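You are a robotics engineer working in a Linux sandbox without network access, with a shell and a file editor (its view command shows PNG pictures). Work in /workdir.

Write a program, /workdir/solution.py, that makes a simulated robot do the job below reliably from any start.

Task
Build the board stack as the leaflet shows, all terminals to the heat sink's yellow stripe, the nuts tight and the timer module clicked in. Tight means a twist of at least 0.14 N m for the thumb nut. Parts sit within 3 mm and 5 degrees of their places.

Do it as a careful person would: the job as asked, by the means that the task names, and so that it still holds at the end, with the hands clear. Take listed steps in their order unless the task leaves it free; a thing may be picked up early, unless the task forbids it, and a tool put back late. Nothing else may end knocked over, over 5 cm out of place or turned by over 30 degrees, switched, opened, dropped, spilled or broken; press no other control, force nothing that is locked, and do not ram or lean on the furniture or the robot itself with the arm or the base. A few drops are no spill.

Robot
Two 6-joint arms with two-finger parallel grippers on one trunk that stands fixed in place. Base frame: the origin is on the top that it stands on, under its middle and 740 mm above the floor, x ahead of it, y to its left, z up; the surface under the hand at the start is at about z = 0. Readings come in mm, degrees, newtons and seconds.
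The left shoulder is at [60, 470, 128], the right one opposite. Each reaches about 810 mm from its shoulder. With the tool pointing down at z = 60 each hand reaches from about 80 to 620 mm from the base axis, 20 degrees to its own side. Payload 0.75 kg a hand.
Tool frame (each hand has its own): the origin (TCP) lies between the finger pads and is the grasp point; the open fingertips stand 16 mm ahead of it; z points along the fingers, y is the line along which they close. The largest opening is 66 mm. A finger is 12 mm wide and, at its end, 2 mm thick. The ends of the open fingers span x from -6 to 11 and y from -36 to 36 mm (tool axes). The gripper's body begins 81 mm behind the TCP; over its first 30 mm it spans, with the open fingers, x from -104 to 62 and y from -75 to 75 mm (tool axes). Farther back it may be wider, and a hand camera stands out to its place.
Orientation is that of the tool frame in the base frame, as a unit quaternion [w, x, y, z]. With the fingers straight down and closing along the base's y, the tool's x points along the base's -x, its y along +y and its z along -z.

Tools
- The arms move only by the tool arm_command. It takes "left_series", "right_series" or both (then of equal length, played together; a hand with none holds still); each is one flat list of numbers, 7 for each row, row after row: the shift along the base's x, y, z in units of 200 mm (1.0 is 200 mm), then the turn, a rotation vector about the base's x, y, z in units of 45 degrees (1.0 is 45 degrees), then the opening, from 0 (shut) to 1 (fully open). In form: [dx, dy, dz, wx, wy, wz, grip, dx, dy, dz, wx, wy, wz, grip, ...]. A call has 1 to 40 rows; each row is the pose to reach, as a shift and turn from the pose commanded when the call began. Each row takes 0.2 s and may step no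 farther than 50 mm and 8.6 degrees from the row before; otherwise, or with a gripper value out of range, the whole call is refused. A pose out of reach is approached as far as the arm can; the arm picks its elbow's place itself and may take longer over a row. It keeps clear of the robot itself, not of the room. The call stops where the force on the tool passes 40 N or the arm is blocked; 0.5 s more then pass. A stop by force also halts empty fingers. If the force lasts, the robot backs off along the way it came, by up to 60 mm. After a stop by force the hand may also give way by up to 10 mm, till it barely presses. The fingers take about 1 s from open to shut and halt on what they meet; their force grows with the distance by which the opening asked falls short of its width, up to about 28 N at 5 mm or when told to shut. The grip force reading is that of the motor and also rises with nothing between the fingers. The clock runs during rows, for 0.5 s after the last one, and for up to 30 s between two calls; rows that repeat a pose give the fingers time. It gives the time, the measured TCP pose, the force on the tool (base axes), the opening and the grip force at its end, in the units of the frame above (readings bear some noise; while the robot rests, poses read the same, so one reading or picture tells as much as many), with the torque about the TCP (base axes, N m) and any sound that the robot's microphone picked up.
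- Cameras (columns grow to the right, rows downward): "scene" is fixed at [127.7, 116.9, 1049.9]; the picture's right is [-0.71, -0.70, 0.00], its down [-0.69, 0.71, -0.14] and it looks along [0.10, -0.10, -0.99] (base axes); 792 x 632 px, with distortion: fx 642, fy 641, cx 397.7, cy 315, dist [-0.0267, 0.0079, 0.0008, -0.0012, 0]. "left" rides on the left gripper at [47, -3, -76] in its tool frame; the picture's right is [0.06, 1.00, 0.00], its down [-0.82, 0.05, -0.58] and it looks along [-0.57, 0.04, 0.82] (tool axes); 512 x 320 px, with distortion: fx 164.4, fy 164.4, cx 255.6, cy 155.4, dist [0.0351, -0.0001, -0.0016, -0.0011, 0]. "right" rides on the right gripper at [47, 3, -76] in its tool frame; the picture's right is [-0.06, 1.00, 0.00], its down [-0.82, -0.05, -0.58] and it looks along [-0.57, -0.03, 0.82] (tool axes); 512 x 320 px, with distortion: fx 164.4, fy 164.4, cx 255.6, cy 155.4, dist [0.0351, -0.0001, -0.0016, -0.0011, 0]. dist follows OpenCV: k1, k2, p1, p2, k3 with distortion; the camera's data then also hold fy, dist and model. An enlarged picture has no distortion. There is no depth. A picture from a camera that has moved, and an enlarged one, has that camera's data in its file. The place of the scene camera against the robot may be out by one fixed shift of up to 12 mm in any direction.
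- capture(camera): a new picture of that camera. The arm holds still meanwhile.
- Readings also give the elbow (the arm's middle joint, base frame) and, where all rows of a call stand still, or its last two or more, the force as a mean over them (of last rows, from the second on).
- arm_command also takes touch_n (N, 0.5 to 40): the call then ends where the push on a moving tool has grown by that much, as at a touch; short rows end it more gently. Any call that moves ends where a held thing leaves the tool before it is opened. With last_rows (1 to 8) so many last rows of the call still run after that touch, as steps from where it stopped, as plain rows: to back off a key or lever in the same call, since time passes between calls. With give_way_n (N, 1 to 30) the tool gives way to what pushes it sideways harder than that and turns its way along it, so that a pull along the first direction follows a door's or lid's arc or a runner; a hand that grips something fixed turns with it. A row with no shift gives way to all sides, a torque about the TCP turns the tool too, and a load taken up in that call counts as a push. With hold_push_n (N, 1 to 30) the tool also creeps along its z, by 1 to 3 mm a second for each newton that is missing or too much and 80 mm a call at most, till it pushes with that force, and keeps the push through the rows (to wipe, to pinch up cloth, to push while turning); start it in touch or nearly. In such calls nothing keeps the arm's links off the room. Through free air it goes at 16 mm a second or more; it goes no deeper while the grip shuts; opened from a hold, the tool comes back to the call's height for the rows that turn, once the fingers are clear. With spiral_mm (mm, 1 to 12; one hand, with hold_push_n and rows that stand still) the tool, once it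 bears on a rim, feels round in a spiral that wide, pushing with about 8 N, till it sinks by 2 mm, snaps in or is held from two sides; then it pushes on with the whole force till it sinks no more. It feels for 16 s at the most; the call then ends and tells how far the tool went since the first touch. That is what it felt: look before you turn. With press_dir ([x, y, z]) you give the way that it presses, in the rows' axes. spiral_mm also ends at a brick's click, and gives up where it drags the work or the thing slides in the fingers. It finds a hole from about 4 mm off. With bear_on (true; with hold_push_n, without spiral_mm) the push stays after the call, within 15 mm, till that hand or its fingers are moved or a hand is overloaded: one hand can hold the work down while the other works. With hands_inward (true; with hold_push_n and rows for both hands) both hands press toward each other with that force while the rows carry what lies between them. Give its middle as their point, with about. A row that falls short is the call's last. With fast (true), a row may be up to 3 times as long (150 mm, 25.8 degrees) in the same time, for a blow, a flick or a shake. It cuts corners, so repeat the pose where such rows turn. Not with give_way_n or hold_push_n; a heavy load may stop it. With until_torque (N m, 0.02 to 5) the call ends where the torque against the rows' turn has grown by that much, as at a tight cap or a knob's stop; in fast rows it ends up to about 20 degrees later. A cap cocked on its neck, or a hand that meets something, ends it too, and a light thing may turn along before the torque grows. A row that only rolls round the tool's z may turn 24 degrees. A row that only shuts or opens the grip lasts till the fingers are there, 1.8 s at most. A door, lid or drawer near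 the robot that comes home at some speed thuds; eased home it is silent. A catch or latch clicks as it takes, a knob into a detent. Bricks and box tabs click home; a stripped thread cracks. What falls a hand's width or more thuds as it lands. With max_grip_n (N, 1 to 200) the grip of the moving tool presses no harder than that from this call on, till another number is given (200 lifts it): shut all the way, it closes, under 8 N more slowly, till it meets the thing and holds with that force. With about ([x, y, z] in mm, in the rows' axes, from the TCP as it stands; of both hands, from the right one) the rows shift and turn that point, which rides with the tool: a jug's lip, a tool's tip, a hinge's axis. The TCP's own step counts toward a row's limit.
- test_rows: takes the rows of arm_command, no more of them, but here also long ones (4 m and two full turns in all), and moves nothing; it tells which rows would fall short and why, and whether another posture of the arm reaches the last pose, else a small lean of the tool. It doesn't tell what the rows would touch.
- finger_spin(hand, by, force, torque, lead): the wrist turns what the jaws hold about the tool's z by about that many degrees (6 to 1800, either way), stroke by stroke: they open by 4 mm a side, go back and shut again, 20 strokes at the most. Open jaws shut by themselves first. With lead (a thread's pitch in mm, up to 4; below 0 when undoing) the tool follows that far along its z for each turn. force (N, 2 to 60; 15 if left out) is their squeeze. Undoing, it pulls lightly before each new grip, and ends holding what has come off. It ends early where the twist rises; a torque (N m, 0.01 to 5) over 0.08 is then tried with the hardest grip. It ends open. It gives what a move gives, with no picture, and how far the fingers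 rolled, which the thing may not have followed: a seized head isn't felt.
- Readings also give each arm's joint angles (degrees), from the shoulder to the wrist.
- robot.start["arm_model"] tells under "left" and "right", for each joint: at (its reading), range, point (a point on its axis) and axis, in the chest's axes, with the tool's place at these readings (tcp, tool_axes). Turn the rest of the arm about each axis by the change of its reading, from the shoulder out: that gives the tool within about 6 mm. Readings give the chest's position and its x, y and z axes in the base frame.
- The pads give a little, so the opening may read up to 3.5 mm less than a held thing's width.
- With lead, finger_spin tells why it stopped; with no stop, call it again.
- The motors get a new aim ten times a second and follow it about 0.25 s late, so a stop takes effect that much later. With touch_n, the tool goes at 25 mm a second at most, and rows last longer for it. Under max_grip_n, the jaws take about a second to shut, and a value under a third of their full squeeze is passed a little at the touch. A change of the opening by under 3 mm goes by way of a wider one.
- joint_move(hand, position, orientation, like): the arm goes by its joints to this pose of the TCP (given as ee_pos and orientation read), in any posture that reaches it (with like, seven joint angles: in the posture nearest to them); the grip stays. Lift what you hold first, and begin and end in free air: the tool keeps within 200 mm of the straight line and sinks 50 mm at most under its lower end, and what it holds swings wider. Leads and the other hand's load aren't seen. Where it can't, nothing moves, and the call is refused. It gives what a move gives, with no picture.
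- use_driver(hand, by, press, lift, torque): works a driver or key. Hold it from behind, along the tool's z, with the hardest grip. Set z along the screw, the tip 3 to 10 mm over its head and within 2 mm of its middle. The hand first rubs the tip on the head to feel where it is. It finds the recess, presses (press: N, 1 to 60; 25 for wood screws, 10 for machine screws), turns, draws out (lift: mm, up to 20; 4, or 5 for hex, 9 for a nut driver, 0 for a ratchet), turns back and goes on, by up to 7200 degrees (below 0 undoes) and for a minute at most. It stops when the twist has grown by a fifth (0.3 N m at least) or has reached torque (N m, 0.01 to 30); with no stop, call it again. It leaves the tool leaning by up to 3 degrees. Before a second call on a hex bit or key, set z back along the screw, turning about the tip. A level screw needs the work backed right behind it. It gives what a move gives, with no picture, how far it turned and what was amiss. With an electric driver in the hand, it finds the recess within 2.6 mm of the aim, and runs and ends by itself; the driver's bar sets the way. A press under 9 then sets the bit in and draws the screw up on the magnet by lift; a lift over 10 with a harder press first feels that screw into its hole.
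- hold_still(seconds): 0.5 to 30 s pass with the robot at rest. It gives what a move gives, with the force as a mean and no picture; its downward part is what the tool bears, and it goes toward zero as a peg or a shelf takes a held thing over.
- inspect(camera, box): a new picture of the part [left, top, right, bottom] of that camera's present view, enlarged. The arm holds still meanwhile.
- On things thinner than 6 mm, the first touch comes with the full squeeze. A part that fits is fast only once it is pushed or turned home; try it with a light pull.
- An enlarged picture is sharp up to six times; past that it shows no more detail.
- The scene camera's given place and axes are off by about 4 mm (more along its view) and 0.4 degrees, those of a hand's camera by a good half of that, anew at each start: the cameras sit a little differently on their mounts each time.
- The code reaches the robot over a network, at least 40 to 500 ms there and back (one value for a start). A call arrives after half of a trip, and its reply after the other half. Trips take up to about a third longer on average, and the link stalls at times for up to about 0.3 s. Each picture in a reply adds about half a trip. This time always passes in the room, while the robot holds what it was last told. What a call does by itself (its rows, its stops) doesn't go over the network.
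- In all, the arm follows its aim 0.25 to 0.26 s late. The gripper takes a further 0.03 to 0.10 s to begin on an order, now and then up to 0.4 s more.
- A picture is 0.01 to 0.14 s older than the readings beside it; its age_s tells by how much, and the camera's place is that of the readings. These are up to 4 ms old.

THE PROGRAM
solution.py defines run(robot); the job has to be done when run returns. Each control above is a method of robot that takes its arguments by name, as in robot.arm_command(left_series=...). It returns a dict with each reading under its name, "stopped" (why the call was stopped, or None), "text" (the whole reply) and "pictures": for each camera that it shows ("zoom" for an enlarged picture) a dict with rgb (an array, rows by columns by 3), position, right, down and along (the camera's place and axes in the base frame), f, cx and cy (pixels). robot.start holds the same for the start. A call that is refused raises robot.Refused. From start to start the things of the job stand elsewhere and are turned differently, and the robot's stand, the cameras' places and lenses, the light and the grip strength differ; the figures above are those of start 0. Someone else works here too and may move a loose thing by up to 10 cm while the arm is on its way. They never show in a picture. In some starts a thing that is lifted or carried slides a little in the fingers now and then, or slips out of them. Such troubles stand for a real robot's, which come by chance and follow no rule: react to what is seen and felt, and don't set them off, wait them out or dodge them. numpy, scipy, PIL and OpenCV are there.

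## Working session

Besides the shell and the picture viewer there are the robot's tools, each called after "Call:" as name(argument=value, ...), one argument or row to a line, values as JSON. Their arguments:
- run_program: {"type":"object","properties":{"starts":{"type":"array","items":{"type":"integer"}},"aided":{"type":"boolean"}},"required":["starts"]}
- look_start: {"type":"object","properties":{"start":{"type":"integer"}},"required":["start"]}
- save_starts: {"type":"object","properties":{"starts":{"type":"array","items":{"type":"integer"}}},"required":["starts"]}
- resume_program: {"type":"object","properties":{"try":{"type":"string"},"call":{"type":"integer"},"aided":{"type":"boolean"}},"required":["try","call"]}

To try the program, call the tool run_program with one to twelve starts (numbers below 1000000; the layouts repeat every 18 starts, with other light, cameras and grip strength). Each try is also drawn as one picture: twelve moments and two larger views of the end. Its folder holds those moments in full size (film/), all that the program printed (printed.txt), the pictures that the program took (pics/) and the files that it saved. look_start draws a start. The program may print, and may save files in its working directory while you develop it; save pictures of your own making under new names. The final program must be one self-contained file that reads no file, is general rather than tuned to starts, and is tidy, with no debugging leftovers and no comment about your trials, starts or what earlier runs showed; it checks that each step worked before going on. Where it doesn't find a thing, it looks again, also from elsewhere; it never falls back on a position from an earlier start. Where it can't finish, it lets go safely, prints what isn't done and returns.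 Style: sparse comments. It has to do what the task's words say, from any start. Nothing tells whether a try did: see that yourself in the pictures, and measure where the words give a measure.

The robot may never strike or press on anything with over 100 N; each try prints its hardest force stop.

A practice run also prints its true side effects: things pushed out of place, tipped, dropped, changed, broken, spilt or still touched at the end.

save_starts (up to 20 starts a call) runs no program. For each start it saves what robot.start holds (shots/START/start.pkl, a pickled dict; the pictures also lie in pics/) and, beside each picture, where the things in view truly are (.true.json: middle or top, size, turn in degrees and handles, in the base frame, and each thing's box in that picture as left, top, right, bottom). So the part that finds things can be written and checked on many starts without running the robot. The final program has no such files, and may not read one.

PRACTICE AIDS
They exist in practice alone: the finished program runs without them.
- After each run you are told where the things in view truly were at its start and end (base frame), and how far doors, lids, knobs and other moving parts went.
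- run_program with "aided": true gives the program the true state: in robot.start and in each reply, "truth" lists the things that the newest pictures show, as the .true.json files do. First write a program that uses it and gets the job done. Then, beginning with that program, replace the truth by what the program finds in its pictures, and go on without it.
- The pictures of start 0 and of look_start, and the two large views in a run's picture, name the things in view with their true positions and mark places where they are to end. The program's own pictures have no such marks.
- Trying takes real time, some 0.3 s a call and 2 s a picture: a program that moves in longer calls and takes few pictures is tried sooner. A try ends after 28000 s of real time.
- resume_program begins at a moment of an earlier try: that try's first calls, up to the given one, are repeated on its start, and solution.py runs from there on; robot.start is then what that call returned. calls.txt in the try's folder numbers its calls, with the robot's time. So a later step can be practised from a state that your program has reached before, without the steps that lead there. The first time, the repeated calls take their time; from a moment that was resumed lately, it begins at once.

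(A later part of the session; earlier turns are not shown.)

```bash
cd /workdir; cat src/25_parts.py src/30_view.py
```

```text
# The heat sink's frame lies on the table, x along it, the yellow stripe towards -y. A board's
# frame lies in its upper face, the terminals towards -y. Small parts have theirs in the middle.
STUDS = [(-63, 22), (-63, -22), (63, 22), (63, -22)]
SINK_TOP, STANDOFF_TOP, STUD_TOP = 23.5, 32.0, 94.0
PCB, SPACER_LENGTH, PITCH, TIGHT = 2.2, 24.0, 1.0, 0.14
FITTINGS_X, SOCKET_Y, SOCKET_TOP = (-32, 0, 32), 12.0, 7.0
FINGERTIP, FULL_OPENING = np.array([3.5, 0.0, 16.0]), 66.0
TIMER_SEAT = pose((0, SOCKET_Y, SOCKET_TOP + 8))
LEAFLET_LEAN = 31.5
BENCH_HALF = (600, 385)


def sink_shape():
    s = Shape()
    s.box(0, 0, 0, 3, 200, 110)
    s.rect(0, 0, 0.3, 200, 110, 24, 14, -1)
    s.rect(0, 0, 3, 200, 110, 24, 14, -1, far_only=True)
    s.box(0, 0, 3, SINK_TOP, 155.7, 73.5)
    s.rect(0, 0, SINK_TOP, 155.7, 73.5, 24, 12, 1)
    s.rect(0, -33.3, SINK_TOP, 99.7, 6.5, 16, 3)
    for x, y in STUDS:
        s.box(np.sign(x) * 74, np.sign(y) * 33, 3, 12, 28, 28)
        s.cylinder(x, y, SINK_TOP, STANDOFF_TOP, 5.5)
        s.cylinder(x, y, STANDOFF_TOP, STUD_TOP - 1, 2.8, 20)
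    return s


def board_shape(fittings):
    s = Shape()
    s.box(0, 0, -PCB, 0, 140, 58)
    s.rect(0, 0, 0, 140, 58, 22, 10, far_only=True)
    s.rect(0, 0, -PCB, 140, 58, 22, 10)
    s.rect(-21, -8.5, 0, 50.3, 5.7, 10, 2, 1)
    s.rect(25, -7.7, 1, 22, 7.5, 5, 2, -1)
    for x, y in STUDS:
        s.ring(x, y, 0, 6.05, 14, 1)
        s.ring(x, y, 0, 3.45, 10)
    for x in (-23.5, 23.5):
        s.box(x, -20.3, 0, 11.7, 41.2, 12.6)
        s.rect(x, -20.3, 11.7, 41.2, 12.6, 8, 3)
    for x, fitting in zip(FITTINGS_X, fittings):
        if fitting == "coil":
            s.cylinder(x, 12, 0, 15, 13)
        elif fitting == "relay":
            s.box(x, 12, 0, 15.7, 21.9, 21.9)
            s.rect(x, 12, 15.7, 21.9, 21.9, 5, 5, 1)
        else:
            s.box(x, SOCKET_Y, 0, SOCKET_TOP, 25, 19)
            s.rect(x, SOCKET_Y, SOCKET_TOP, 25, 19, 6, 5)
            s.rect(x, 4, SOCKET_TOP, 10.2, 2.9, 5, 2, 1)
    return s


def spacer_shape():
    s = Shape()
    s.cylinder(0, 0, -12, 12, 6.17, 12)
    for end in (-1, 1):
        s.ring(0, 0, 12 * end, 6.18, 28)
        s.ring(0, 0, 11.3 * end, 3.48, 14, facing=end * EZ)
    return s


def nut_shape():
    s = Shape(slack=0.9)
    s.cylinder(0, 0, -1.7, 7, 9.65, 6)
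    s.cylinder(0, 0, -7, -1.7, 6, 3)
    for z, r, n, tone in ((7, 9.65, 47, 0), (-1.7, 9.65, 47, 0), (-7, 6, 28, 0), (7, 3.3, 22, 0), (-7, 3.3, 22, 0)):
        s.ring(0, 0, z, r, n, tone)
    return s


def timer_shape():
    s = Shape(slack=0.7)
    s.box(0, 0, -7.7, 13.7, 25.8, 20.8, 7)
    s.rect(0, 0, 13.7, 25.8, 20.8, 12, 10)
    s.rect(0, 0, -7.7, 25.8, 20.8, 12, 10)
    s.rect(0, -8.95, 14.2, 10.2, 3.7, 8, 4)
    for x in (-5.1, 5.1):
        s.line((x, -10.8, -4), (x, -10.8, 14), (x, 0, 0), 6)
    s.box(0, 0, -14, -8, 17, 10)
    return s


def stud_tip_shape():
    s = Shape()
    s.cylinder(0, 0, -6.5, -1, 2.95, 8)
    s.ring(0, 0, -1, 2.95, 12)
    s.ring(0, 0, 0, 2.05, 30)
    return s


def fingertips_shape(gap):
    s = Shape()
    for side in (-1, 1):
        tip = FINGERTIP + side * (gap / 2 - 0.13) * EY
        near, far, inward = tip + 4.86 * EX, tip - 4.86 * EX, -side * EY
        s.line(far, near, inward, 12, -1)
        s.line(near + side * 2.23 * EY, near + (3.9, side * 11.26, -20), EZ, 14, -1)
        s.line(far, far + (-7.16, side * 1.98, -20), inward, 14, -1)
    return s


def finger_section(back):
    """A finger's middle and half width in x, and its inner and outer face, so far back from its tip."""
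    return FINGERTIP[0] - 0.08 * back, min(4.9 + 0.28 * back, 24), 0.1 * back, min(2.1 + 0.45 * back, 27)


def fingers_shape(gap):
    s = Shape()
    sections = [(16 - back, *finger_section(back)) for back in (0, 55, 80)]
    for side in (-1, 1):
        corners = [(x + dx, side * (gap / 2 + y), z) for z, x, half, *faces in sections for dx in (-half, half) for y in faces]
        s.wedges.append(np.unique(ConvexHull(corners).equations.round(4), axis=0))
    s.box(0, 0, -110, -70, 60, 150)
    return s


@functools.cache
def gripper_balls(gap):
    """Rows of x, y, z and radius that cover the gripper; the first two are its camera."""
    balls = [(53, 0, -79, 15), (35, 0, -84, 9), (-50, 0, -135, 16)]
    for back in (1.2, 3.5, 6.5, 10, 15, 21, 28, 36, 45, 55, 66):
        x, half, inner, outer = finger_section(back)
        r = (outer - inner) / 2
        for side, across in itertools.product((-1, 1), (-1, 0, 1)):
            balls.append((x + across * (half - 0.7 * r), side * (gap / 2 + inner + r), 16 - back, r))
    balls += [(x, y, -97, 18) for x in (-10, 12) for y in range(-63, 64, 18)]
    balls += [(x, y, z, 21) for x, z in ((-80, -135), (-97, -124)) for y in (-10, 10)]
    balls += [(0, 0, z, 38) for z in (-135, -170, -205)]
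    return np.array(balls, float)


def leaflet_shape():
    """The sheet, in a frame at the middle of its foot with z up the page."""
    s = Shape()
    s.box(5, 0, 0, 300, 10, 424)
    return s


def stands_shape(shoulders):
    """The trunk, which leans back, and the arms' stands."""
    s = Shape()
    s.cylinder(0, 0, 0, 56, 54)
    s.cylinder(0, 0, 56, 100, 39)
    for z in range(100, 500, 40):
        s.cylinder(20 - 0.35 * z, 0, z, z + 40, 25 + z / 40)
    for x, y, _ in shoulders:
        s.cylinder(x, y, 0, 22, 100)
        s.cylinder(x, y, 22, 200, 66)
        s.box(x - 140, y, 0, 70, 130, 130)
    return s


def wall_shape():
    """The wall behind the bench, to whose middle the heat sink's nest is screwed."""
    s = Shape()
    s.box(0, BENCH_HALF[1] + 200, 0, 1000, 2000, 400)
    return s


class Kind:
    """A sort of part: its box from low to high, the point where the pads take it, its widths
    along x and y at that point, and the room that the open fingers leave round it."""

    def __init__(self, name, shape, low, high, grip, widths, room, fittings=()):
        self.name, self.shape, self.widths, self.room, self.fittings = name, shape, widths, room, fittings
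        self.grip, self.foot, self.top = np.array(grip, float), -low[2], high[2]
        self.is_board, self.is_round = bool(fittings), widths[0] == widths[1]
        self.spins = range(0, 360, 15 if self.is_round else 180 if self.is_board else 90)
        grid = np.array(list(itertools.product(*(np.linspace(a, b, 2 + int((b - a) / 12))
                                                 for a, b in zip(low, high)))))
        if self.is_round:
            grid = np.array([turn(EZ, a) @ (high[0], 0, z) for a in range(0, 360, 30) for z in (low[2], high[2])])
        self.hull, self.radius = grid, norm(grid, axis=1).max()

    def width(self, direction):
        return self.widths[int(abs(direction[1]) > abs(direction[0]))]


def board_kind(name, fittings, far_face, height):
    return Kind(name, board_shape(fittings), (-70, -29, -PCB), (70, 29, 16),
                (0, (far_face - 26.6) / 2, height), (140, far_face + 26.6), 18, fittings)


SINK, STUD_TIP, LEAFLET, WALL = sink_shape(), stud_tip_shape(), leaflet_shape(), wall_shape()
TAN = board_kind("tan board", ("coil", "coil", "coil"), 25, 9.0)
GREEN = board_kind("green board", ("coil", "relay", "coil"), 23, 9.0)
BLUE = board_kind("blue board", ("relay", "socket", "relay"), 21.5, 7.0)
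SPACER = Kind("spacer", spacer_shape(), (-6, -6, -12), (6, 6, 12), (0, 0, 4), (12, 12), 16)
NUT = Kind("thumb nut", nut_shape(), (-10, -10, -7), (10, 10, 7), (0, 0, 4), (20, 20), 14)
TIMER = Kind("timer module", timer_shape(), (-13, -10.5, -14), (13, 10.5, 14), (0, 0, 5), (26, 21), 20)


class Part:
    def __init__(self, kind, T):
        self.kind, self.T, self.home = kind, T, T
        self.fitted, self.tries, self.bad_holds = False, 0, []

    @property
    def p(self):
        return self.T[:3, 3]

    def covers(self, other):
        """Whether the other part would lie inside this one."""
        return self.kind.shape.depth(apply(inv(self.T), [other.p]))[0] < 5

    def hides(self, p, view):
        """Whether the part is on the view's line of sight through p."""
        eye, beyond = apply(inv(self.T), [view.T[:3, 3], view.at_height(view.project(p), -5)])
        return self.kind.shape.hides(beyond[None], eye, 3)[0]


# ---------------------------------------------------------------- pictures

def camera_pose(picture):
    R = np.array([picture["right"], picture["down"], picture["along"]]).T
    return pose(picture["position"], Rotation.from_matrix(R).as_matrix())


def pick_pixels(image, uv):
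    uv = uv.astype(np.float32)
    return cv2.remap(image, uv[..., 0], uv[..., 1], cv2.INTER_LINEAR, borderMode=cv2.BORDER_REPLICATE)


class View:
    """An undistorted picture, the camera's pose T and the things known to stand in the way."""

    def __init__(self, picture, T, blockers=()):
        self.picture, self.rgb = picture, np.asarray(picture["rgb"])
        self.f, self.centre = picture["f"], np.array([picture["cx"], picture["cy"]])
        self.T, self.blockers = T, list(blockers)
        self.size = np.array(self.rgb.shape[1::-1])
        level = cv2.GaussianBlur(self.rgb.astype(np.float32), (0, 0), 0.8) / 120
        grey = level.mean(2, keepdims=True)
        self.tones = np.dstack([grey, 1.5 * (level - grey)])

    @staticmethod
    def pixels(picture, T, X):
        P = apply(inv(T), X)
        return P[..., :2] / np.maximum(P[..., 2:], 1) * picture["f"] + (picture["cx"], picture["cy"])

    def project(self, X):
        return self.pixels(self.picture, self.T, X)

    def rays(self, uv):
        xy = (np.asarray(uv, float) - self.centre) / self.f
        return unit(np.concatenate([xy, np.ones_like(xy[..., :1])], -1) @ self.T[:3, :3].T)

    def at_height(self, uv, z):
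        d = self.rays(uv)
        return self.T[:3, 3] + d * (z - self.T[2, 3]) / np.minimum(d[..., 2:], -1e-3)

    def scale(self, p):
        """Pixels to the mm at p."""
        return self.f / max(apply(inv(self.T), p)[2], 1)

    def shows(self, X, margin=3):
        X = np.atleast_2d(X)
        uv = self.project(X)
        seen = ((uv > margin) & (uv < self.size - 1 - margin)).all(1)
        for shape, T, grow in self.blockers:
            seen[seen] = ~shape.hides(apply(inv(T), X[seen]), apply(inv(T), self.T[:3, 3]), grow)
        return seen

    def outline(self, shape, T):
        """The visible edge samples: their numbers, points, pixels, outward normals and tones."""
        eye = apply(inv(T), self.T[:3, 3])
        S = shape.samples(eye)
        sight = unit(eye - S[:, :3])
        facing = ((sight * S[:, 10:]).sum(1) >= 0) & (np.abs((sight * S[:, 3:6]).sum(1)) < 0.992)
        index = np.flatnonzero(facing & self.shows(apply(T, S[:, :3])))
        index = index[~shape.hides(S[index, :3] + 0.7 * S[index, 10:] * EZ, eye)]
        S = S[index]
        X = apply(T, S[:, :3])
        uv = self.project(X)
        normal = unit(self.project(X + 0.01 * S[:, 3:6] @ T[:3, :3].T) - uv)[:, ::-1] * (1, -1)
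        out = self.project(X + 0.01 * S[:, 6:9] @ T[:3, :3].T) - uv
        normal *= np.where((normal * out).sum(1) < 0, -1, 1)[:, None]
        return index, X, uv, normal, S[:, 9]

    def contrast(self, uv, normal, tone, half=1.0):
        """Strength of an edge across the normals at the pixels uv[sample, candidate]."""
        n = half * normal[:, None]
        step = pick_pixels(self.tones, uv - n) - pick_pixels(self.tones, uv + n)
        return norm(step, axis=2) * (step[..., 0] * tone[:, None] >= 0)

    def find_edges(self, uv, normal, tone, reach):
        """For each sample, how far along its normal the likeliest edge lies, and its strength."""
        s = np.arange(-np.ceil(reach) - 1, np.ceil(reach) + 1.1, 0.5)
        g = self.contrast(uv[:, None] + s[:, None] * normal[:, None], normal, tone)
        peak = (g[:, 1:-1] >= g[:, :-2]) & (g[:, 1:-1] > g[:, 2:]) & (g[:, 1:-1] > 0.025)
        score = peak * g[:, 1:-1] / (g[:, 1:-1] + 0.1) * np.exp(-0.7 * (s[1:-1] / reach) ** 2)
        i, k = np.arange(len(uv)), score.argmax(1) + 1
        a, b, c = g[i, k - 1], g[i, k], g[i, k + 1]
        fine = np.clip(0.25 * (a - c) / np.minimum(a - 2 * b + c, -1e-9), -0.25, 0.25)
        return s[k] + fine, b * peak[i, k - 1]

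    def slide(self, shape, T, reach):
        """T shifted across the view, by up to reach mm, to where the outline matches best."""
        _, X, uv, normal, tone = self.outline(shape, T)
        if len(X) < 8:
            return T
        scale = self.f / apply(inv(self.T), X)[:, 2]
        step = max(1.5 / np.median(scale), reach / 16)
        g = np.arange(-reach, reach + step / 2, step)
        moves = np.stack(np.meshgrid(g, g), -1).reshape(-1, 2)
        at = uv[:, None] + scale[:, None, None] * moves
        half = max(1.0, 0.7 * step * np.median(scale))
        across = self.contrast(at, normal, tone, half)
        along = self.contrast(at, normal[:, ::-1] * (1, -1), 0 * tone, half)
        g = np.maximum(across - along, 0)
        score = (g / (g + 0.1)).mean(0) * (1 - 0.08 * (moves ** 2).sum(1) / reach ** 2)
        return shifted(T, self.T[:3, :2] @ moves[score.argmax()])


class Fit:
    """A shape's pose fitted to its edges in some views.

    spread is how far the pose may lie from the guess: three shifts (mm) and three turns
    (degrees), along the given axes. share is the part of the outline that found an edge."""

    def __init__(self, views, shape, guess, spread, reach=2.0, start=None, axes=np.eye(3)):
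        self.T = guess if start is None else start
        weight = np.kron(np.eye(2), axes.T) / np.r_[spread[:3], np.radians(spread[3:])][:, None]
        prior = weight.T @ weight
        self.info, self.share, self.count = prior, 0.0, 0
        for fraction in (1, 0.7, 0.5, 0.3, 0.2, 0.1, 0, 0):
            rows = [r for r in (self.match(v, shape, reach * fraction) for v in views) if r]
            if not rows:
                return
            J, miss, strength, window = (np.concatenate(c) for c in zip(*rows))
            pull, x = offset(guess, self.T), np.zeros(6)
            for _ in range(4):
                left = miss - J @ x
                w = strength / (strength + 0.08) / (1 + (left / (0.3 * window)) ** 2) ** 2 / (0.45 * window) ** 2
                self.info = J.T @ (w[:, None] * J) + prior
                x = np.linalg.solve(self.info, J.T @ (w * miss) + prior @ pull)
            self.T = nudged(self.T, x)
        good = (strength > 0.035) & (np.abs(miss - J @ x) < 0.45 * window)
        self.count, self.share = int(good.sum()), float(good.mean())

    @property
    def score(self):
        return self.count * self.share ** 4

    def match(self, view, shape, reach):
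        _, X, uv, normal, tone = view.outline(shape, self.T)
        if len(X) < 6:
            return None
        P = apply(inv(view.T), X)
        window = max(2.2, max(reach, shape.slack) * view.f / np.median(P[:, 2]))
        miss, strength = view.find_edges(uv, normal, tone, window)
        g = np.c_[normal, -(normal * P[:, :2]).sum(1) / P[:, 2]] * view.f / P[:, 2:] @ view.T[:3, :3].T
        return np.c_[g, np.cross(X - self.T[:3, 3], g)], miss, strength, np.full(len(X), window)
```

```bash
cd /workdir; cat src/35_spot.py; cat dev/tools.py dev/show.py dev/fake.py
```

```text
# ---------------------------------------------------------------- finding things

def straightened(picture):
    K = np.array([[picture["f"], 0, picture["cx"]], [0, picture["f"], picture["cy"]], [0, 0, 1]])
    lens = K.copy()
    lens[1, 1] = picture.get("fy", picture["f"])
    dist = np.array(picture.get("dist", np.zeros(5)), float)
    return {**picture, "rgb": cv2.undistort(np.asarray(picture["rgb"]), lens, dist, None, K)}


def grid_points(xs, ys, z=0.0):
    return np.stack(np.meshgrid(xs, ys, [z]), -1).reshape(-1, 3).astype(float)


CELL, PATCH = 4, 170
TABLE = grid_points(np.arange(-140, 660, CELL), np.arange(-600, 600, CELL))


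@functools.cache
def board_patches(kind, step):
    """Points on a board's bare ends, terminals and fittings by the name of their colour, and points round it."""
    def points(z, *patches):
        return np.vstack([grid_points(*(np.linspace(c - r, c + r, int(2 * r / step) + 1) for c, r in ((x, w), (y, h))), z)
                          for x, y, w, h in patches])

    patches = {kind: points(0, (-59, 0, 9, 24), (59, 0, 9, 24)), "terminals": points(11, (0, -20, 42, 5))}
    for name in {"coil", "relay"} & set(kind.fittings):
        patches[name] = points(15, *[(x, 12, 9, 9) for x, f in zip(FITTINGS_X, kind.fittings) if f == name])
    return patches, points(0, (-82, 0, 6, 25), (82, 0, 6, 25), (0, 42, 60, 4), (0, -44, 60, 4))


@functools.cache
def board_pattern(kind, yaw):
    """Kernels that weigh a plan view for each of the board's colours."""
    def kernel(X):
        x, y, _ = turn(EZ, yaw) @ X.T
        return (np.histogram2d(y, x, [np.arange(-25.5, 26) * CELL] * 2)[0] / len(X)).astype(np.float32)

    patches, rim = board_patches(kind, 1)
    return [(name, kernel(X) - kernel(rim)) for name, X in patches.items()]


def table_colour(views):
    """The commonest light, greyish colour where the views meet the table."""
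    X = grid_points(np.arange(40, 420, 6), np.arange(-420, 420, 6))
    rgb = np.vstack([v.rgb[tuple(v.project(X[v.shows(X)]).astype(int).T[::-1])] for v in views]) + 1.0
    hue = np.log(rgb[:, ::2] / rgb[:, 1:2])
    keep = (rgb[:, 1] > 0.6 * np.percentile(rgb[:, 1], 90)) & (np.abs(hue) < 0.35).all(1)
    rgb, hue = rgb[keep], hue[keep]
    centre = np.median(hue[hue[:, 0] <= np.percentile(hue[:, 0], 60)], 0)
    for _ in range(4):
        near = norm(hue - centre, axis=1) < 0.05
        centre = hue[near].mean(0)
    return np.median(rgb[near], 0)


class Blob:
    """A patch of a mask: its middle at a given height, and its size (mm) across the view."""

    def __init__(self, view, pixels, z):
        self.pixels = pixels
        self.p = view.at_height(pixels.mean(0), z)
        ray = self.p - view.T[:3, 3]
        flat = (view.rays(pixels) * norm(ray) @ swing(EZ, unit(ray) + 1e-6))[:, :2]
        self.area = len(pixels) / view.scale(self.p) ** 2 * (unit(ray) @ view.T[:3, 2])
        self.width, self.length = np.sort(cv2.minAreaRect(flat.astype(np.float32))[1]) + 1 / view.scale(self.p)
        centre, (u, v), yaw = cv2.minAreaRect(view.at_height(pixels, z)[:, :2].astype(np.float32))
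        self.footprint = pose([*centre, z], turn(EZ, yaw + 90 * (u < v)))
        self.span = max(u, v), min(u, v)
        self.whole = (pixels.min(0) > 0).all() and (pixels.max(0) < view.size - 1).all()


class Colours:
    """A view's colours against the table's: red and blue as log ratios to green, and lightness."""

    def __init__(self, view, table):
        self.view = view
        level = np.log((cv2.GaussianBlur(view.rgb.astype(np.float32), (0, 0), 0.6) / table + 0.04) / 1.04)
        level = level.astype(np.float32)
        self.red, self.blue = level[..., 0] - level[..., 1], level[..., 2] - level[..., 1]
        self.light = level.max(2)
        self.grain = float(np.clip(view.scale(view.at_height(view.size / 2, 0)), 0.4, 12))
        red, blue, light = self.red, self.blue, self.light
        self.bare = (np.abs(red) < 0.05) & (np.abs(blue) < 0.1) & (light > -0.5)
        self.dark = (light < -0.55) & (np.hypot(red, blue) < 0.22)
        self.yellow = (blue < -0.55) & (red > 0.05) & (red < 0.42) & (light > -0.25)
        self.gleam = light - self.background(light)
        self.pale = (red - self.background(red) > 0.035) & (red < 0.17) & (np.abs(blue + 0.04) < 0.12) & (self.gleam > -0.15)
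        green = (red < -0.12) & (blue < -0.12) & (light > -1.2)
        self.masks = {TAN: (red > 0.11) & (red < 0.36) & (blue < -0.1) & (blue > -0.55) & (light > -0.6),
                      GREEN: green,
                      BLUE: (blue > 0.2) & (red < 0) & (light > -0.5),
                      "terminals": green,
                      "coil": (red > 0.16) & (light < -0.1),
                      "relay": (red > 0.03) & (red < 0.2) & (blue < -0.05) & (light > -0.3),
                      SPACER: self.pale,
                      NUT: (blue < -0.36) & (red > 0.1) & (red < 0.45) & (light > -0.95),
                      TIMER: (red > 0.47) & (light > -0.45)}

    def matches(self, kind, T):
        """Whether the top of a part at T shows in its own colour."""
        X = board_patches(kind, 7)[0][kind] if kind.is_board else kind.hull * (0.75, 0.75, 0) + kind.top * EZ
        seen = self.share(self.masks[kind], apply(T, X))
        return np.nansum(seen) > 0.2 * np.isfinite(seen).sum()

    def background(self, channel):
        size = (int(70 * self.grain) | 1,) * 2
        weight = self.bare.astype(np.float32)
        return cv2.blur(channel * weight, size) / (cv2.blur(weight, size) + 0.01)

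    def share(self, mask, X):
        """Which of the points show the mask; nan where they are out of sight."""
        seen = self.view.shows(X)
        out = np.full(len(X), np.nan)
        out[seen] = mask[tuple(np.round(self.view.project(X[seen])).astype(int).T[::-1])]
        return out

    def blobs(self, mask, z, close=0.0, least=20):
        mask = mask.astype(np.uint8)
        for operation, mm in ((cv2.MORPH_OPEN, 0.8), (cv2.MORPH_CLOSE, close)):
            k = int(mm * self.grain) | 1
            mask = cv2.morphologyEx(mask, operation, cv2.getStructuringElement(cv2.MORPH_ELLIPSE, (k, k)))
        count, labels, stats, _ = cv2.connectedComponentsWithStats(mask)
        return [Blob(self.view, np.argwhere(labels == i)[:, ::-1], z) for i in range(1, count)
                if stats[i, cv2.CC_STAT_AREA] > max(6, 0.3 * least * self.grain ** 2)]

    def on_colour(self, blob):
        """Whether the blob is ringed by strong colour, as print on a thing is."""
        ways = np.array([turn(EZ, a)[:2, 0] for a in range(0, 360, 15)])
        ring = blob.pixels[(blob.pixels @ ways.T).argmax(0)] + ways * (1 + self.view.scale(blob.p))
        return (pick_pixels(np.hypot(self.red, self.blue), ring[None]) > 0.2).mean() > 0.5

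    def stripes(self):
        return [b.footprint for b in self.blobs(self.yellow | (self.blue < -0.3) & (self.red > 0.05) & (self.light > -0.1), SINK_TOP, 7)
                if 60 < b.span[0] < 125 and b.span[1] < 20]

    def boards(self, possible):
        """Where each board's pattern of colours fits best, with how well it does."""
        seen = TABLE[self.view.shows(TABLE + 10 * EZ)]
        if not len(seen):
            return []
        xs, ys = (np.arange(a - 20, b + 21, CELL) for a, b in zip(seen.min(0)[:2], seen.max(0)[:2]))
        X = grid_points(xs, ys)
        layers = {name: np.nan_to_num(self.share(self.masks[name], X + z * EZ)).reshape(len(ys), -1).astype(np.float32)
                  for name, z in ((TAN, 8), (GREEN, 8), (BLUE, 10), ("terminals", 16), ("coil", 19), ("relay", 21))}
        allowed, found = possible(X + 10 * EZ), []
        for kind in (TAN, GREEN, BLUE):
            if min(layers[kind].sum(), layers["terminals"].sum()) < 12:
                continue
            scores = []
            for yaw in range(0, 360, 10):
                ends, terminals, *fittings = (np.maximum(cv2.filter2D(layers[name], -1, kernel, borderType=0), 0)
                                              for name, kernel in board_pattern(kind, yaw))
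                scores.append(((ends + 0.02) * terminals * np.mean(fittings, 0)).ravel() ** (1 / 3) * allowed)
            yaw, at = np.unravel_index(np.argmax(scores), np.shape(scores))
            found.append((scores[yaw][at], Part(kind, pose(X[at] + 9 * EZ, turn(EZ, 10 * yaw)))))
        return sorted(found, key=lambda f: -f[0])

    def board_poses(self, kind, guess):
        """Poses near the guess, however turned, that best match the board's colours: a search by trial and refinement."""
        patches, rim = board_patches(kind, 7)
        blur = 2 * self.view.scale(guess)
        layers = {name: cv2.GaussianBlur(self.masks[name].astype(np.float32), (0, 0), blur) for name in patches}
        spread, chance = np.r_[15, 15, 25, np.radians([30, 30, 30])], np.random.default_rng(0)
        for yaw in range(0, 360, 60):
            best = np.zeros((1, 6))
            for scale in 0.68 ** np.arange(8):
                x = best[chance.integers(len(best), size=700)] + scale * spread * chance.normal(size=(700, 6))
                p, R = guess + x[:, :3] @ self.view.T[:3, :3].T, Rotation.from_rotvec(x[:, 3:]).as_matrix() @ turn(EZ, yaw)
                outside, *inside = (self.view.project(X @ R.transpose(0, 2, 1) + p[:, None]) for X in (rim, *patches.values()))
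                score = sum(pick_pixels(layer, uv).mean(1) - pick_pixels(layer, outside).mean(1) / 2
                            for layer, uv in zip(layers.values(), inside))
                best = x[np.argsort(-score)[:20]]
            yield score.max(), [pose(p[i], R[i]) for i in np.argsort(-score)[:8]]

    def newcomers(self, before, kind):
        """Where something that may be of this kind has turned up since the view before."""
        change = norm([self.red - before.red, self.blue - before.blue, self.light - before.light], axis=0)
        mask = (change > 0.1) & (~(self.bare | self.dark) if kind.is_board else self.masks[kind])
        blobs = self.blobs(cv2.medianBlur(mask.astype(np.uint8), 3), 0, kind.radius / 4)
        return [b.p for b in blobs if 0.15 < b.area / kind.radius ** 2 < 4 and b.length < 3 * kind.radius]

    def parts(self, possible):
        """Rough guesses at the parts in view, at places that possible(points) allows."""
        found, covered = [], np.zeros(self.red.shape, np.uint8)
        for score, part in self.boards(possible):
            if score > 0.3 and all(norm(part.p - other.p) > 55 for other in found):
                found.append(part)
                hull = self.view.project(apply(part.T, part.kind.hull * (1.05, 1.1, 1)))
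                cv2.fillConvexPoly(covered, cv2.convexHull(hull.astype(np.int32)), 1)
        for kind, area, length, width in ((TIMER, (260, 1150), 48, 15), (NUT, (130, 520), 31, 11), (SPACER, (45, 430), 36, 7)):
            for b in self.blobs(self.masks[kind], kind.foot + 2, 5 if kind is SPACER else 1.5, area[0]):
                u, v = b.pixels.T
                if not (area[0] < b.area < area[1] and b.length < length and b.width > width and b.whole):
                    continue
                if covered[v, u].mean() > 0.6 or not possible(b.p[None])[0]:
                    continue
                if kind is SPACER and (np.percentile(self.gleam[v, u], 90) < 0.1 or self.on_colour(b)):
                    continue
                found.append(Part(kind, pose(b.p)))
                cv2.fillConvexPoly(covered, cv2.convexHull(b.pixels.astype(np.int32)), 1)
        return found


def fit_sink(view, guess, doubt):
    """The best fit of the heat sink within about doubt mm of the guess."""
    spread, fits = np.repeat((doubt, doubt / 6), 3), []
    for up, x, y, z in sorted(itertools.product((0, -1, 1), repeat=4), key=norm)[:int(1.6 * doubt)]:
        start = nudged(guess, np.array([0, 0, up / 4, x / 700, y / 700, z / 600]) * doubt)
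        fit = Fit([view], SINK, guess, spread, 1 + doubt / 10, view.slide(SINK, start, 1.3 * doubt))
        fits.append(Fit([view], SINK, guess, 5 * spread, 1 + doubt / 30, fit.T))
        if fits[-1].share > 0.8:
            break
    return max(fits, key=lambda f: f.share)


def find_sink(colours):
    """The heat sink's pose, by the best fit to a yellow stripe in view, or None."""
    guesses = [stripe @ pose(R=turn(EZ, flip)) @ pose((0, 33.3, -SINK_TOP))
               for stripe in colours.stripes() for flip in (0, 180)]
    fit = max((fit_sink(colours.view, guess, 15) for guess in guesses), key=lambda f: f.count, default=None)
    if fit and fit.share > 0.55:
        return pose(colours.view.at_height(colours.view.project(fit.T[:3, 3]), 0), turn(EZ, heading(fit.T[:3, 0])))
    return None


def find_leaflet(all_colours, sink):
    """The pose of the leaflet: where a sheet's outline best parts pale from not pale."""
    lean = turn(EY, LEAFLET_LEAN)
    along, up = np.linspace(-200, 200, 21), np.linspace(10, 110, 6)
    inside = np.array([(0, y, 9) for y in along] + [(0, s * 202, z) for z in up for s in (-1, 1)]) @ lean.T
    outside = inside + np.array([(-14, 0, -8)] * len(along) + [(0, s * 20, 0) for _ in up for s in (-1, 1)])
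    sheets = [c.pale & (c.light > 0.05) for c in all_colours]

    def best(middle, reach, step, yaws):
        feet = middle + grid_points(*[np.arange(-reach, reach + 1, step)] * 2)
        scores = np.zeros((len(yaws), len(feet)))
        for (i, yaw), (c, sheet) in itertools.product(enumerate(yaws), zip(all_colours, sheets)):
            a, b = (c.share(sheet, (feet[:, None] + X @ turn(EZ, yaw).T).reshape(-1, 3)) for X in (inside, outside))
            scores[i] += np.nan_to_num(a - b).reshape(len(feet), -1).sum(1)
        i, k = np.nonzero(scores >= scores.max() - 1)
        return feet[k].mean(0), yaws[i].mean()

    foot, yaw = best(sink[:3, 3] + 200 * EX, 130, 13, np.arange(-15, 16, 5))
    foot, yaw = best(foot, 12, 4, yaw + np.arange(-4, 5, 2))
    return pose(foot, turn(EZ, yaw) @ lean)


def resting_poses(colours, kind, guess):
    """Groups of ways that a part may lie at a rough guess, the likely ones first."""
    def turned(R, z, yaws):
        return [pose(colours.view.at_height(pixel, floor + z), turn(EZ, yaw) @ R) for yaw in yaws]

    pixel, floor = colours.view.project(guess[:3, 3]), guess[2, 3] - kind.foot - 2
    floor *= floor > 12 + 12 * kind.is_board
    if kind.is_board:
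        tilts = [(EZ, 0, 2), (EZ, 0, 16)] + [(a, s * d, 11) for a, d in ((EX, 17), (EY, 8), (EX + EY, 8), (EX - EY, 8))
                                             for s in (-1, 1)]
        for yaw in heading(guess[:3, 0]) + np.array([0, 7, -7]):
            yield [T for axis, tilt, z in tilts for T in turned(turn(axis, tilt), z, [yaw])]
        for _, poses in sorted(colours.board_poses(kind, guess[:3, 3]), key=lambda found: -found[0]):
            yield poses
    elif kind is SPACER:
        yield turned(np.eye(3), 12, [0]) + turned(np.eye(3), 18, [0])
        yield [T for z in (6, 12) for T in turned(turn(EY, 90), z, range(0, 180, 12))]
        yield [T for tilt in (30, 60) for T in turned(turn(EY, tilt), 13, range(0, 360, 24))]
    elif kind is NUT:
        yield turned(np.eye(3), 9, [0]) + turned(turn(EY, 180), 9, [0])
        for tilts in ((50, 90), (25, 120, 150)):
            yield [T for tilt in tilts for T in turned(turn(EY, tilt), 10, range(0, 360, 24))]
    else:
        sides = ((EX, 90, 10.5), (EX, -90, 10.5), (EY, 90, 13), (EY, -90, 13), (EX, 180, 14))
        yield turned(np.eye(3), 14, range(0, 360, 20))
        yield [T for axis, tilt, z in sides for T in turned(turn(axis, tilt), z, range(0, 360, 30))]
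        for tilt in (25, 55, 120):
            yield [T for axis in (EX, -EX, EY, -EY) for T in turned(turn(axis, tilt), 17, range(0, 360, 30))]


def mark_shows(colours, T):
    """Whether the timer's yellow mark is where this pose puts it."""
    X = np.array([(x, -9, 14.2) for x in (-3, 0, 3)] + [(x, -11, z) for x in (-2, 2) for z in (-2, 4, 10)])
    eye = apply(inv(T), colours.view.T[:3, 3])
    X = X[(unit(eye - X) * ([EZ] * 3 + [-EY] * 6)).sum(1) > 0.25]
    seen = colours.share((colours.blue < -0.5) & (colours.red < 0.45), apply(T, X)) if len(X) else np.zeros(0)
    if np.isfinite(seen).any():
        return np.nanmean(seen) > 0.6
    return np.nansum(colours.share(colours.yellow, apply(T, TIMER.hull * 0.8))) < 2


def plausible(colours, kind, fit):
    if fit.count < (80 if kind.is_board else 26) or apply(fit.T, kind.hull)[:, 2].min() < (-3 if kind is SPACER else -9):
        return False
    if kind.is_board:
        return fit.T[2, 2] > 0.25
    return kind is not TIMER or mark_shows(colours, fit.T)


def fit_part(colours, kind, guess):
    """The best fit of a resting part near a rough guess, or None."""
    view, best = colours.view, None
    spread, reaches = ((15, 15, 10, 12, 12, 10), [5]) if kind.is_board else ((8, 8, 4, 1, 1, 20), [2, 0.6])
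    for poses in resting_poses(colours, kind, guess):
        for T in poses:
            start = view.slide(kind.shape, T, 9)
            for reach in reaches:
                fit = Fit([view], kind.shape, T, spread, reach, start)
                if fit.share > 0.4:
                    fit = Fit([view], kind.shape, T, spread, reach / 2, fit.T)
                if (not best or fit.score > best.score) and plausible(colours, kind, fit):
                    best = fit
        if best and best.share > 0.75:
            break
    return best if best and best.share > 0.55 else None


def refit(view, kind, T, doubt, tilt=2.0):
    """The fit of a part that should be at T, within doubt mm and tilt degrees."""
    fits = [Fit([view], kind.shape, T, [doubt] * 3 + [tilt, tilt, 4], reach, start)
            for start in (T, view.slide(kind.shape, T, 1.5 * doubt)) for reach in (0.7, 2)]
    return max(fits, key=lambda f: f.share)


import sys,glob,pickle,os
sys.path[:0]=['/workdir','/workdir/dev']
for _f in sorted(glob.glob('/workdir/src/[0-8]*.py')): exec(compile(open(_f).read(),_f,'exec'))
from mont import mont
from plot import panel,grid
np.set_printoptions(precision=2,suppress=True,linewidth=200)
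def draw(view,items,up=1,text=''):
    im=cv2.resize(view.rgb,None,fx=up,fy=up,interpolation=cv2.INTER_CUBIC)
    for shape,T in items:
        _,X,uv,n,t=view.outline(shape,T)
        if not len(X): continue
        m,s=view.find_edges(uv,n,t,2.5)
        for p,mm,ss in zip(uv,m,s):
            cv2.circle(im,tuple(int(v) for v in np.round(((p+.5)*up-.5)*16)),16,(0,255,0) if ss>0.035 and abs(mm)<1 else (255,0,0),-1,cv2.LINE_AA,4)
    cv2.putText(im,text,(3,16),0,0.55,(255,255,0),1,cv2.LINE_AA)
    return im
def bundle(views,Ts,build,par,free,iters=5,reach=(6,4,3,2.5,2.5)):
    """fit shape dims and one pose per view (or per group of views)"""
    par=dict(par);Ts=list(Ts)
    for it in range(iters):
        sh=build(par); shd=[build({**par,k:par[k]+0.01}) for k in free]
        n=len(free); A=np.eye(n)*0.01;b=np.zeros(n);back=[];res=[]
        for v,T in zip(views,Ts):
            idx,X,uv,nr,t=v.outline(sh,T); w0=reach[min(it,len(reach)-1)]
            m,s=v.find_edges(uv,nr,t,w0); P=apply(inv(v.T),X)
            g=np.c_[nr,-(nr*P[:,:2]).sum(1)/P[:,2]]*v.f/P[:,2:]@v.T[:3,:3].T
            J=np.c_[g,np.cross(X-T[:3,3],g)]; eye=apply(inv(T),v.T[:3,3])
            D=np.array([((apply(T,d.samples(eye)[idx,:3])-X)*g).sum(1)/0.01 for d in shd]).T
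            w=s/(s+.08)/(1+(m/(0.45*w0))**2)**2
            H=np.linalg.inv(J.T@(w[:,None]*J)+1e-3*np.eye(6)); C=J.T@(w[:,None]*D); e=J.T@(w*m)
            A+=D.T@(w[:,None]*D)-C.T@H@C; b+=D.T@(w*m)-C.T@H@e; back.append((H,C,e)); res.append(m[s>0.035])
        d=np.linalg.solve(A,b)
        for k,x in zip(free,d): par[k]+=x
        Ts=[nudged(T,H@(e-C@d)) for T,(H,C,e) in zip(Ts,back)]
    sd=np.sqrt(np.diag(np.linalg.inv(A)))
    print('median px',round(np.median(np.abs(np.concatenate(res))),3),', '.join(f'{k}={par[k]:.2f}({s:.2f})' for k,s in zip(free,sd)))
    return par,Ts
def load(d):
    LOG,VIEWS,state=pickle.load(open(f'/workdir/runs/{d}/log.pkl','rb'))
    V={}
    for m in VIEWS:
        v=View(LOG[m['call']][2]['pictures']['zoom'],m['T']);v.m=m;V[m['call']]=v
        v.blockers=[(fingers_shape(m['gap']),m['tool'],0.3)]
    return LOG,V,state
def bundlez(views,Ts,zs,build,par,free,iters=6,reach=(4,3,2.5,2.5,2.5),zsd=0.5):
    par=dict(par);Ts=[pose(v.at_height(v.project(T[:3,3]),z),T[:3,:3]) for v,T,z in zip(views,Ts,zs)]
    for it in range(iters):
        sh=build(par); shd=[build({**par,k:par[k]+0.01}) for k in free]
        n=len(free); A=np.eye(n)*0.01;b=np.zeros(n);back=[];res=[]
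        for v,T,z in zip(views,Ts,zs):
            idx,X,uv,nr,t=v.outline(sh,T); w0=reach[min(it,len(reach)-1)]
            m,s=v.find_edges(uv,nr,t,w0); P=apply(inv(v.T),X)
            g=np.c_[nr,-(nr*P[:,:2]).sum(1)/P[:,2]]*v.f/P[:,2:]@v.T[:3,:3].T
            J=np.c_[g,np.cross(X-T[:3,3],g)]; eye=apply(inv(T),v.T[:3,3])
            D=np.array([((apply(T,d.samples(eye)[idx,:3])-X)*g).sum(1)/0.01 for d in shd]).T
            w=s/(s+.08)/(1+(m/(0.45*w0))**2)**2
            pr=np.diag([1e-3,1e-3,1/zsd**2,1/.005**2,1/.005**2,1e-1]);pull=np.r_[0,0,z-T[2,3],rotvec(swing(T[:3,2],EZ))]
            H=np.linalg.inv(J.T@(w[:,None]*J)+pr); C=J.T@(w[:,None]*D); e=J.T@(w*m)+pr@pull
            A+=D.T@(w[:,None]*D)-C.T@H@C; b+=D.T@(w*m)-C.T@H@e; back.append((H,C,e)); res.append(m[s>0.035])
        d=np.linalg.solve(A,b)
        for k,x in zip(free,d): par[k]+=x
        Ts=[nudged(T,H@(e-C@d)) for T,(H,C,e) in zip(Ts,back)]
    sd=np.sqrt(np.diag(np.linalg.inv(A)))
    print(len(views),'median px',round(np.median(np.abs(np.concatenate(res))),3),', '.join(f'{k}={par[k]:.2f}({s:.2f})' for k,s in zip(free,sd)))
    return par,Ts
KINDS = {k.name: k for k in (TAN, GREEN, BLUE, SPACER, NUT, TIMER)}
def cases(what,name='',pattern='*'):
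    for f in sorted(glob.glob(f'/workdir/tmp/sets/{pattern}.pkl')):
        for c in pickle.load(open(f,'rb')):
            if c['what']==what and name in c['name']:
                m=c['m'];c['view']=View({**c['pic'],'rgb':cv2.imdecode(c['pic']['rgb'],1)},m['T'],[(fingers_shape(m['gap']),m['tool'],0.3),(SINK,c['sink'],.5)])
                yield c
import sys; sys.path.insert(0,'/workdir/dev')
from tools import *
KINDS = {k.name: k for k in (TAN, GREEN, BLUE, SPACER, NUT, TIMER)}
ims=[];scale=float(sys.argv[1]);cols=int(sys.argv[2])
for a in sys.argv[3:]:
    if '_' in a: LOG,V,st=load(a);continue
    k=int(a.rstrip('r'));F=[f for f in st['fits'] if f[0]==k];F=[max(F,key=lambda f:f[3])] if F and a[-1]!='r' else []
    if k in V: ims.append(draw(V[k],[(KINDS[f[1]].shape,f[2]) for f in F],1,f'{k} '+' '.join(f'{f[3]:.2f}' for f in F)))
    elif LOG[k][2].get('pictures'): ims.append(list(LOG[k][2]['pictures'].values())[0]['rgb'])
mont(ims,'/workdir/tmp/a.png',cols,scale)
from tools import *
import re,base64
KINDS = {k.name: k for k in (TAN, GREEN, BLUE, SPACER, NUT, TIMER)}
def fake(run,step):
    LOG,_,st=pickle.load(open(f'/workdir/runs/{run}/log.pkl','rb'))
    call,snap=st['snaps'][step]
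    src=open('/workdir/dev/mkresume.py').read()
    src=src[src.index('def restore'):src.rindex("''')")].replace("{run < '012'}",'False')
    g=dict(globals());g.update(SNAP=pickle.loads(snap),STEP=step);exec(src,g)
    class R: start=[x[2] for x in LOG[:call+1] if 'left_ee_pos' in x[2]][-1]
    return g['restore'](R)
```

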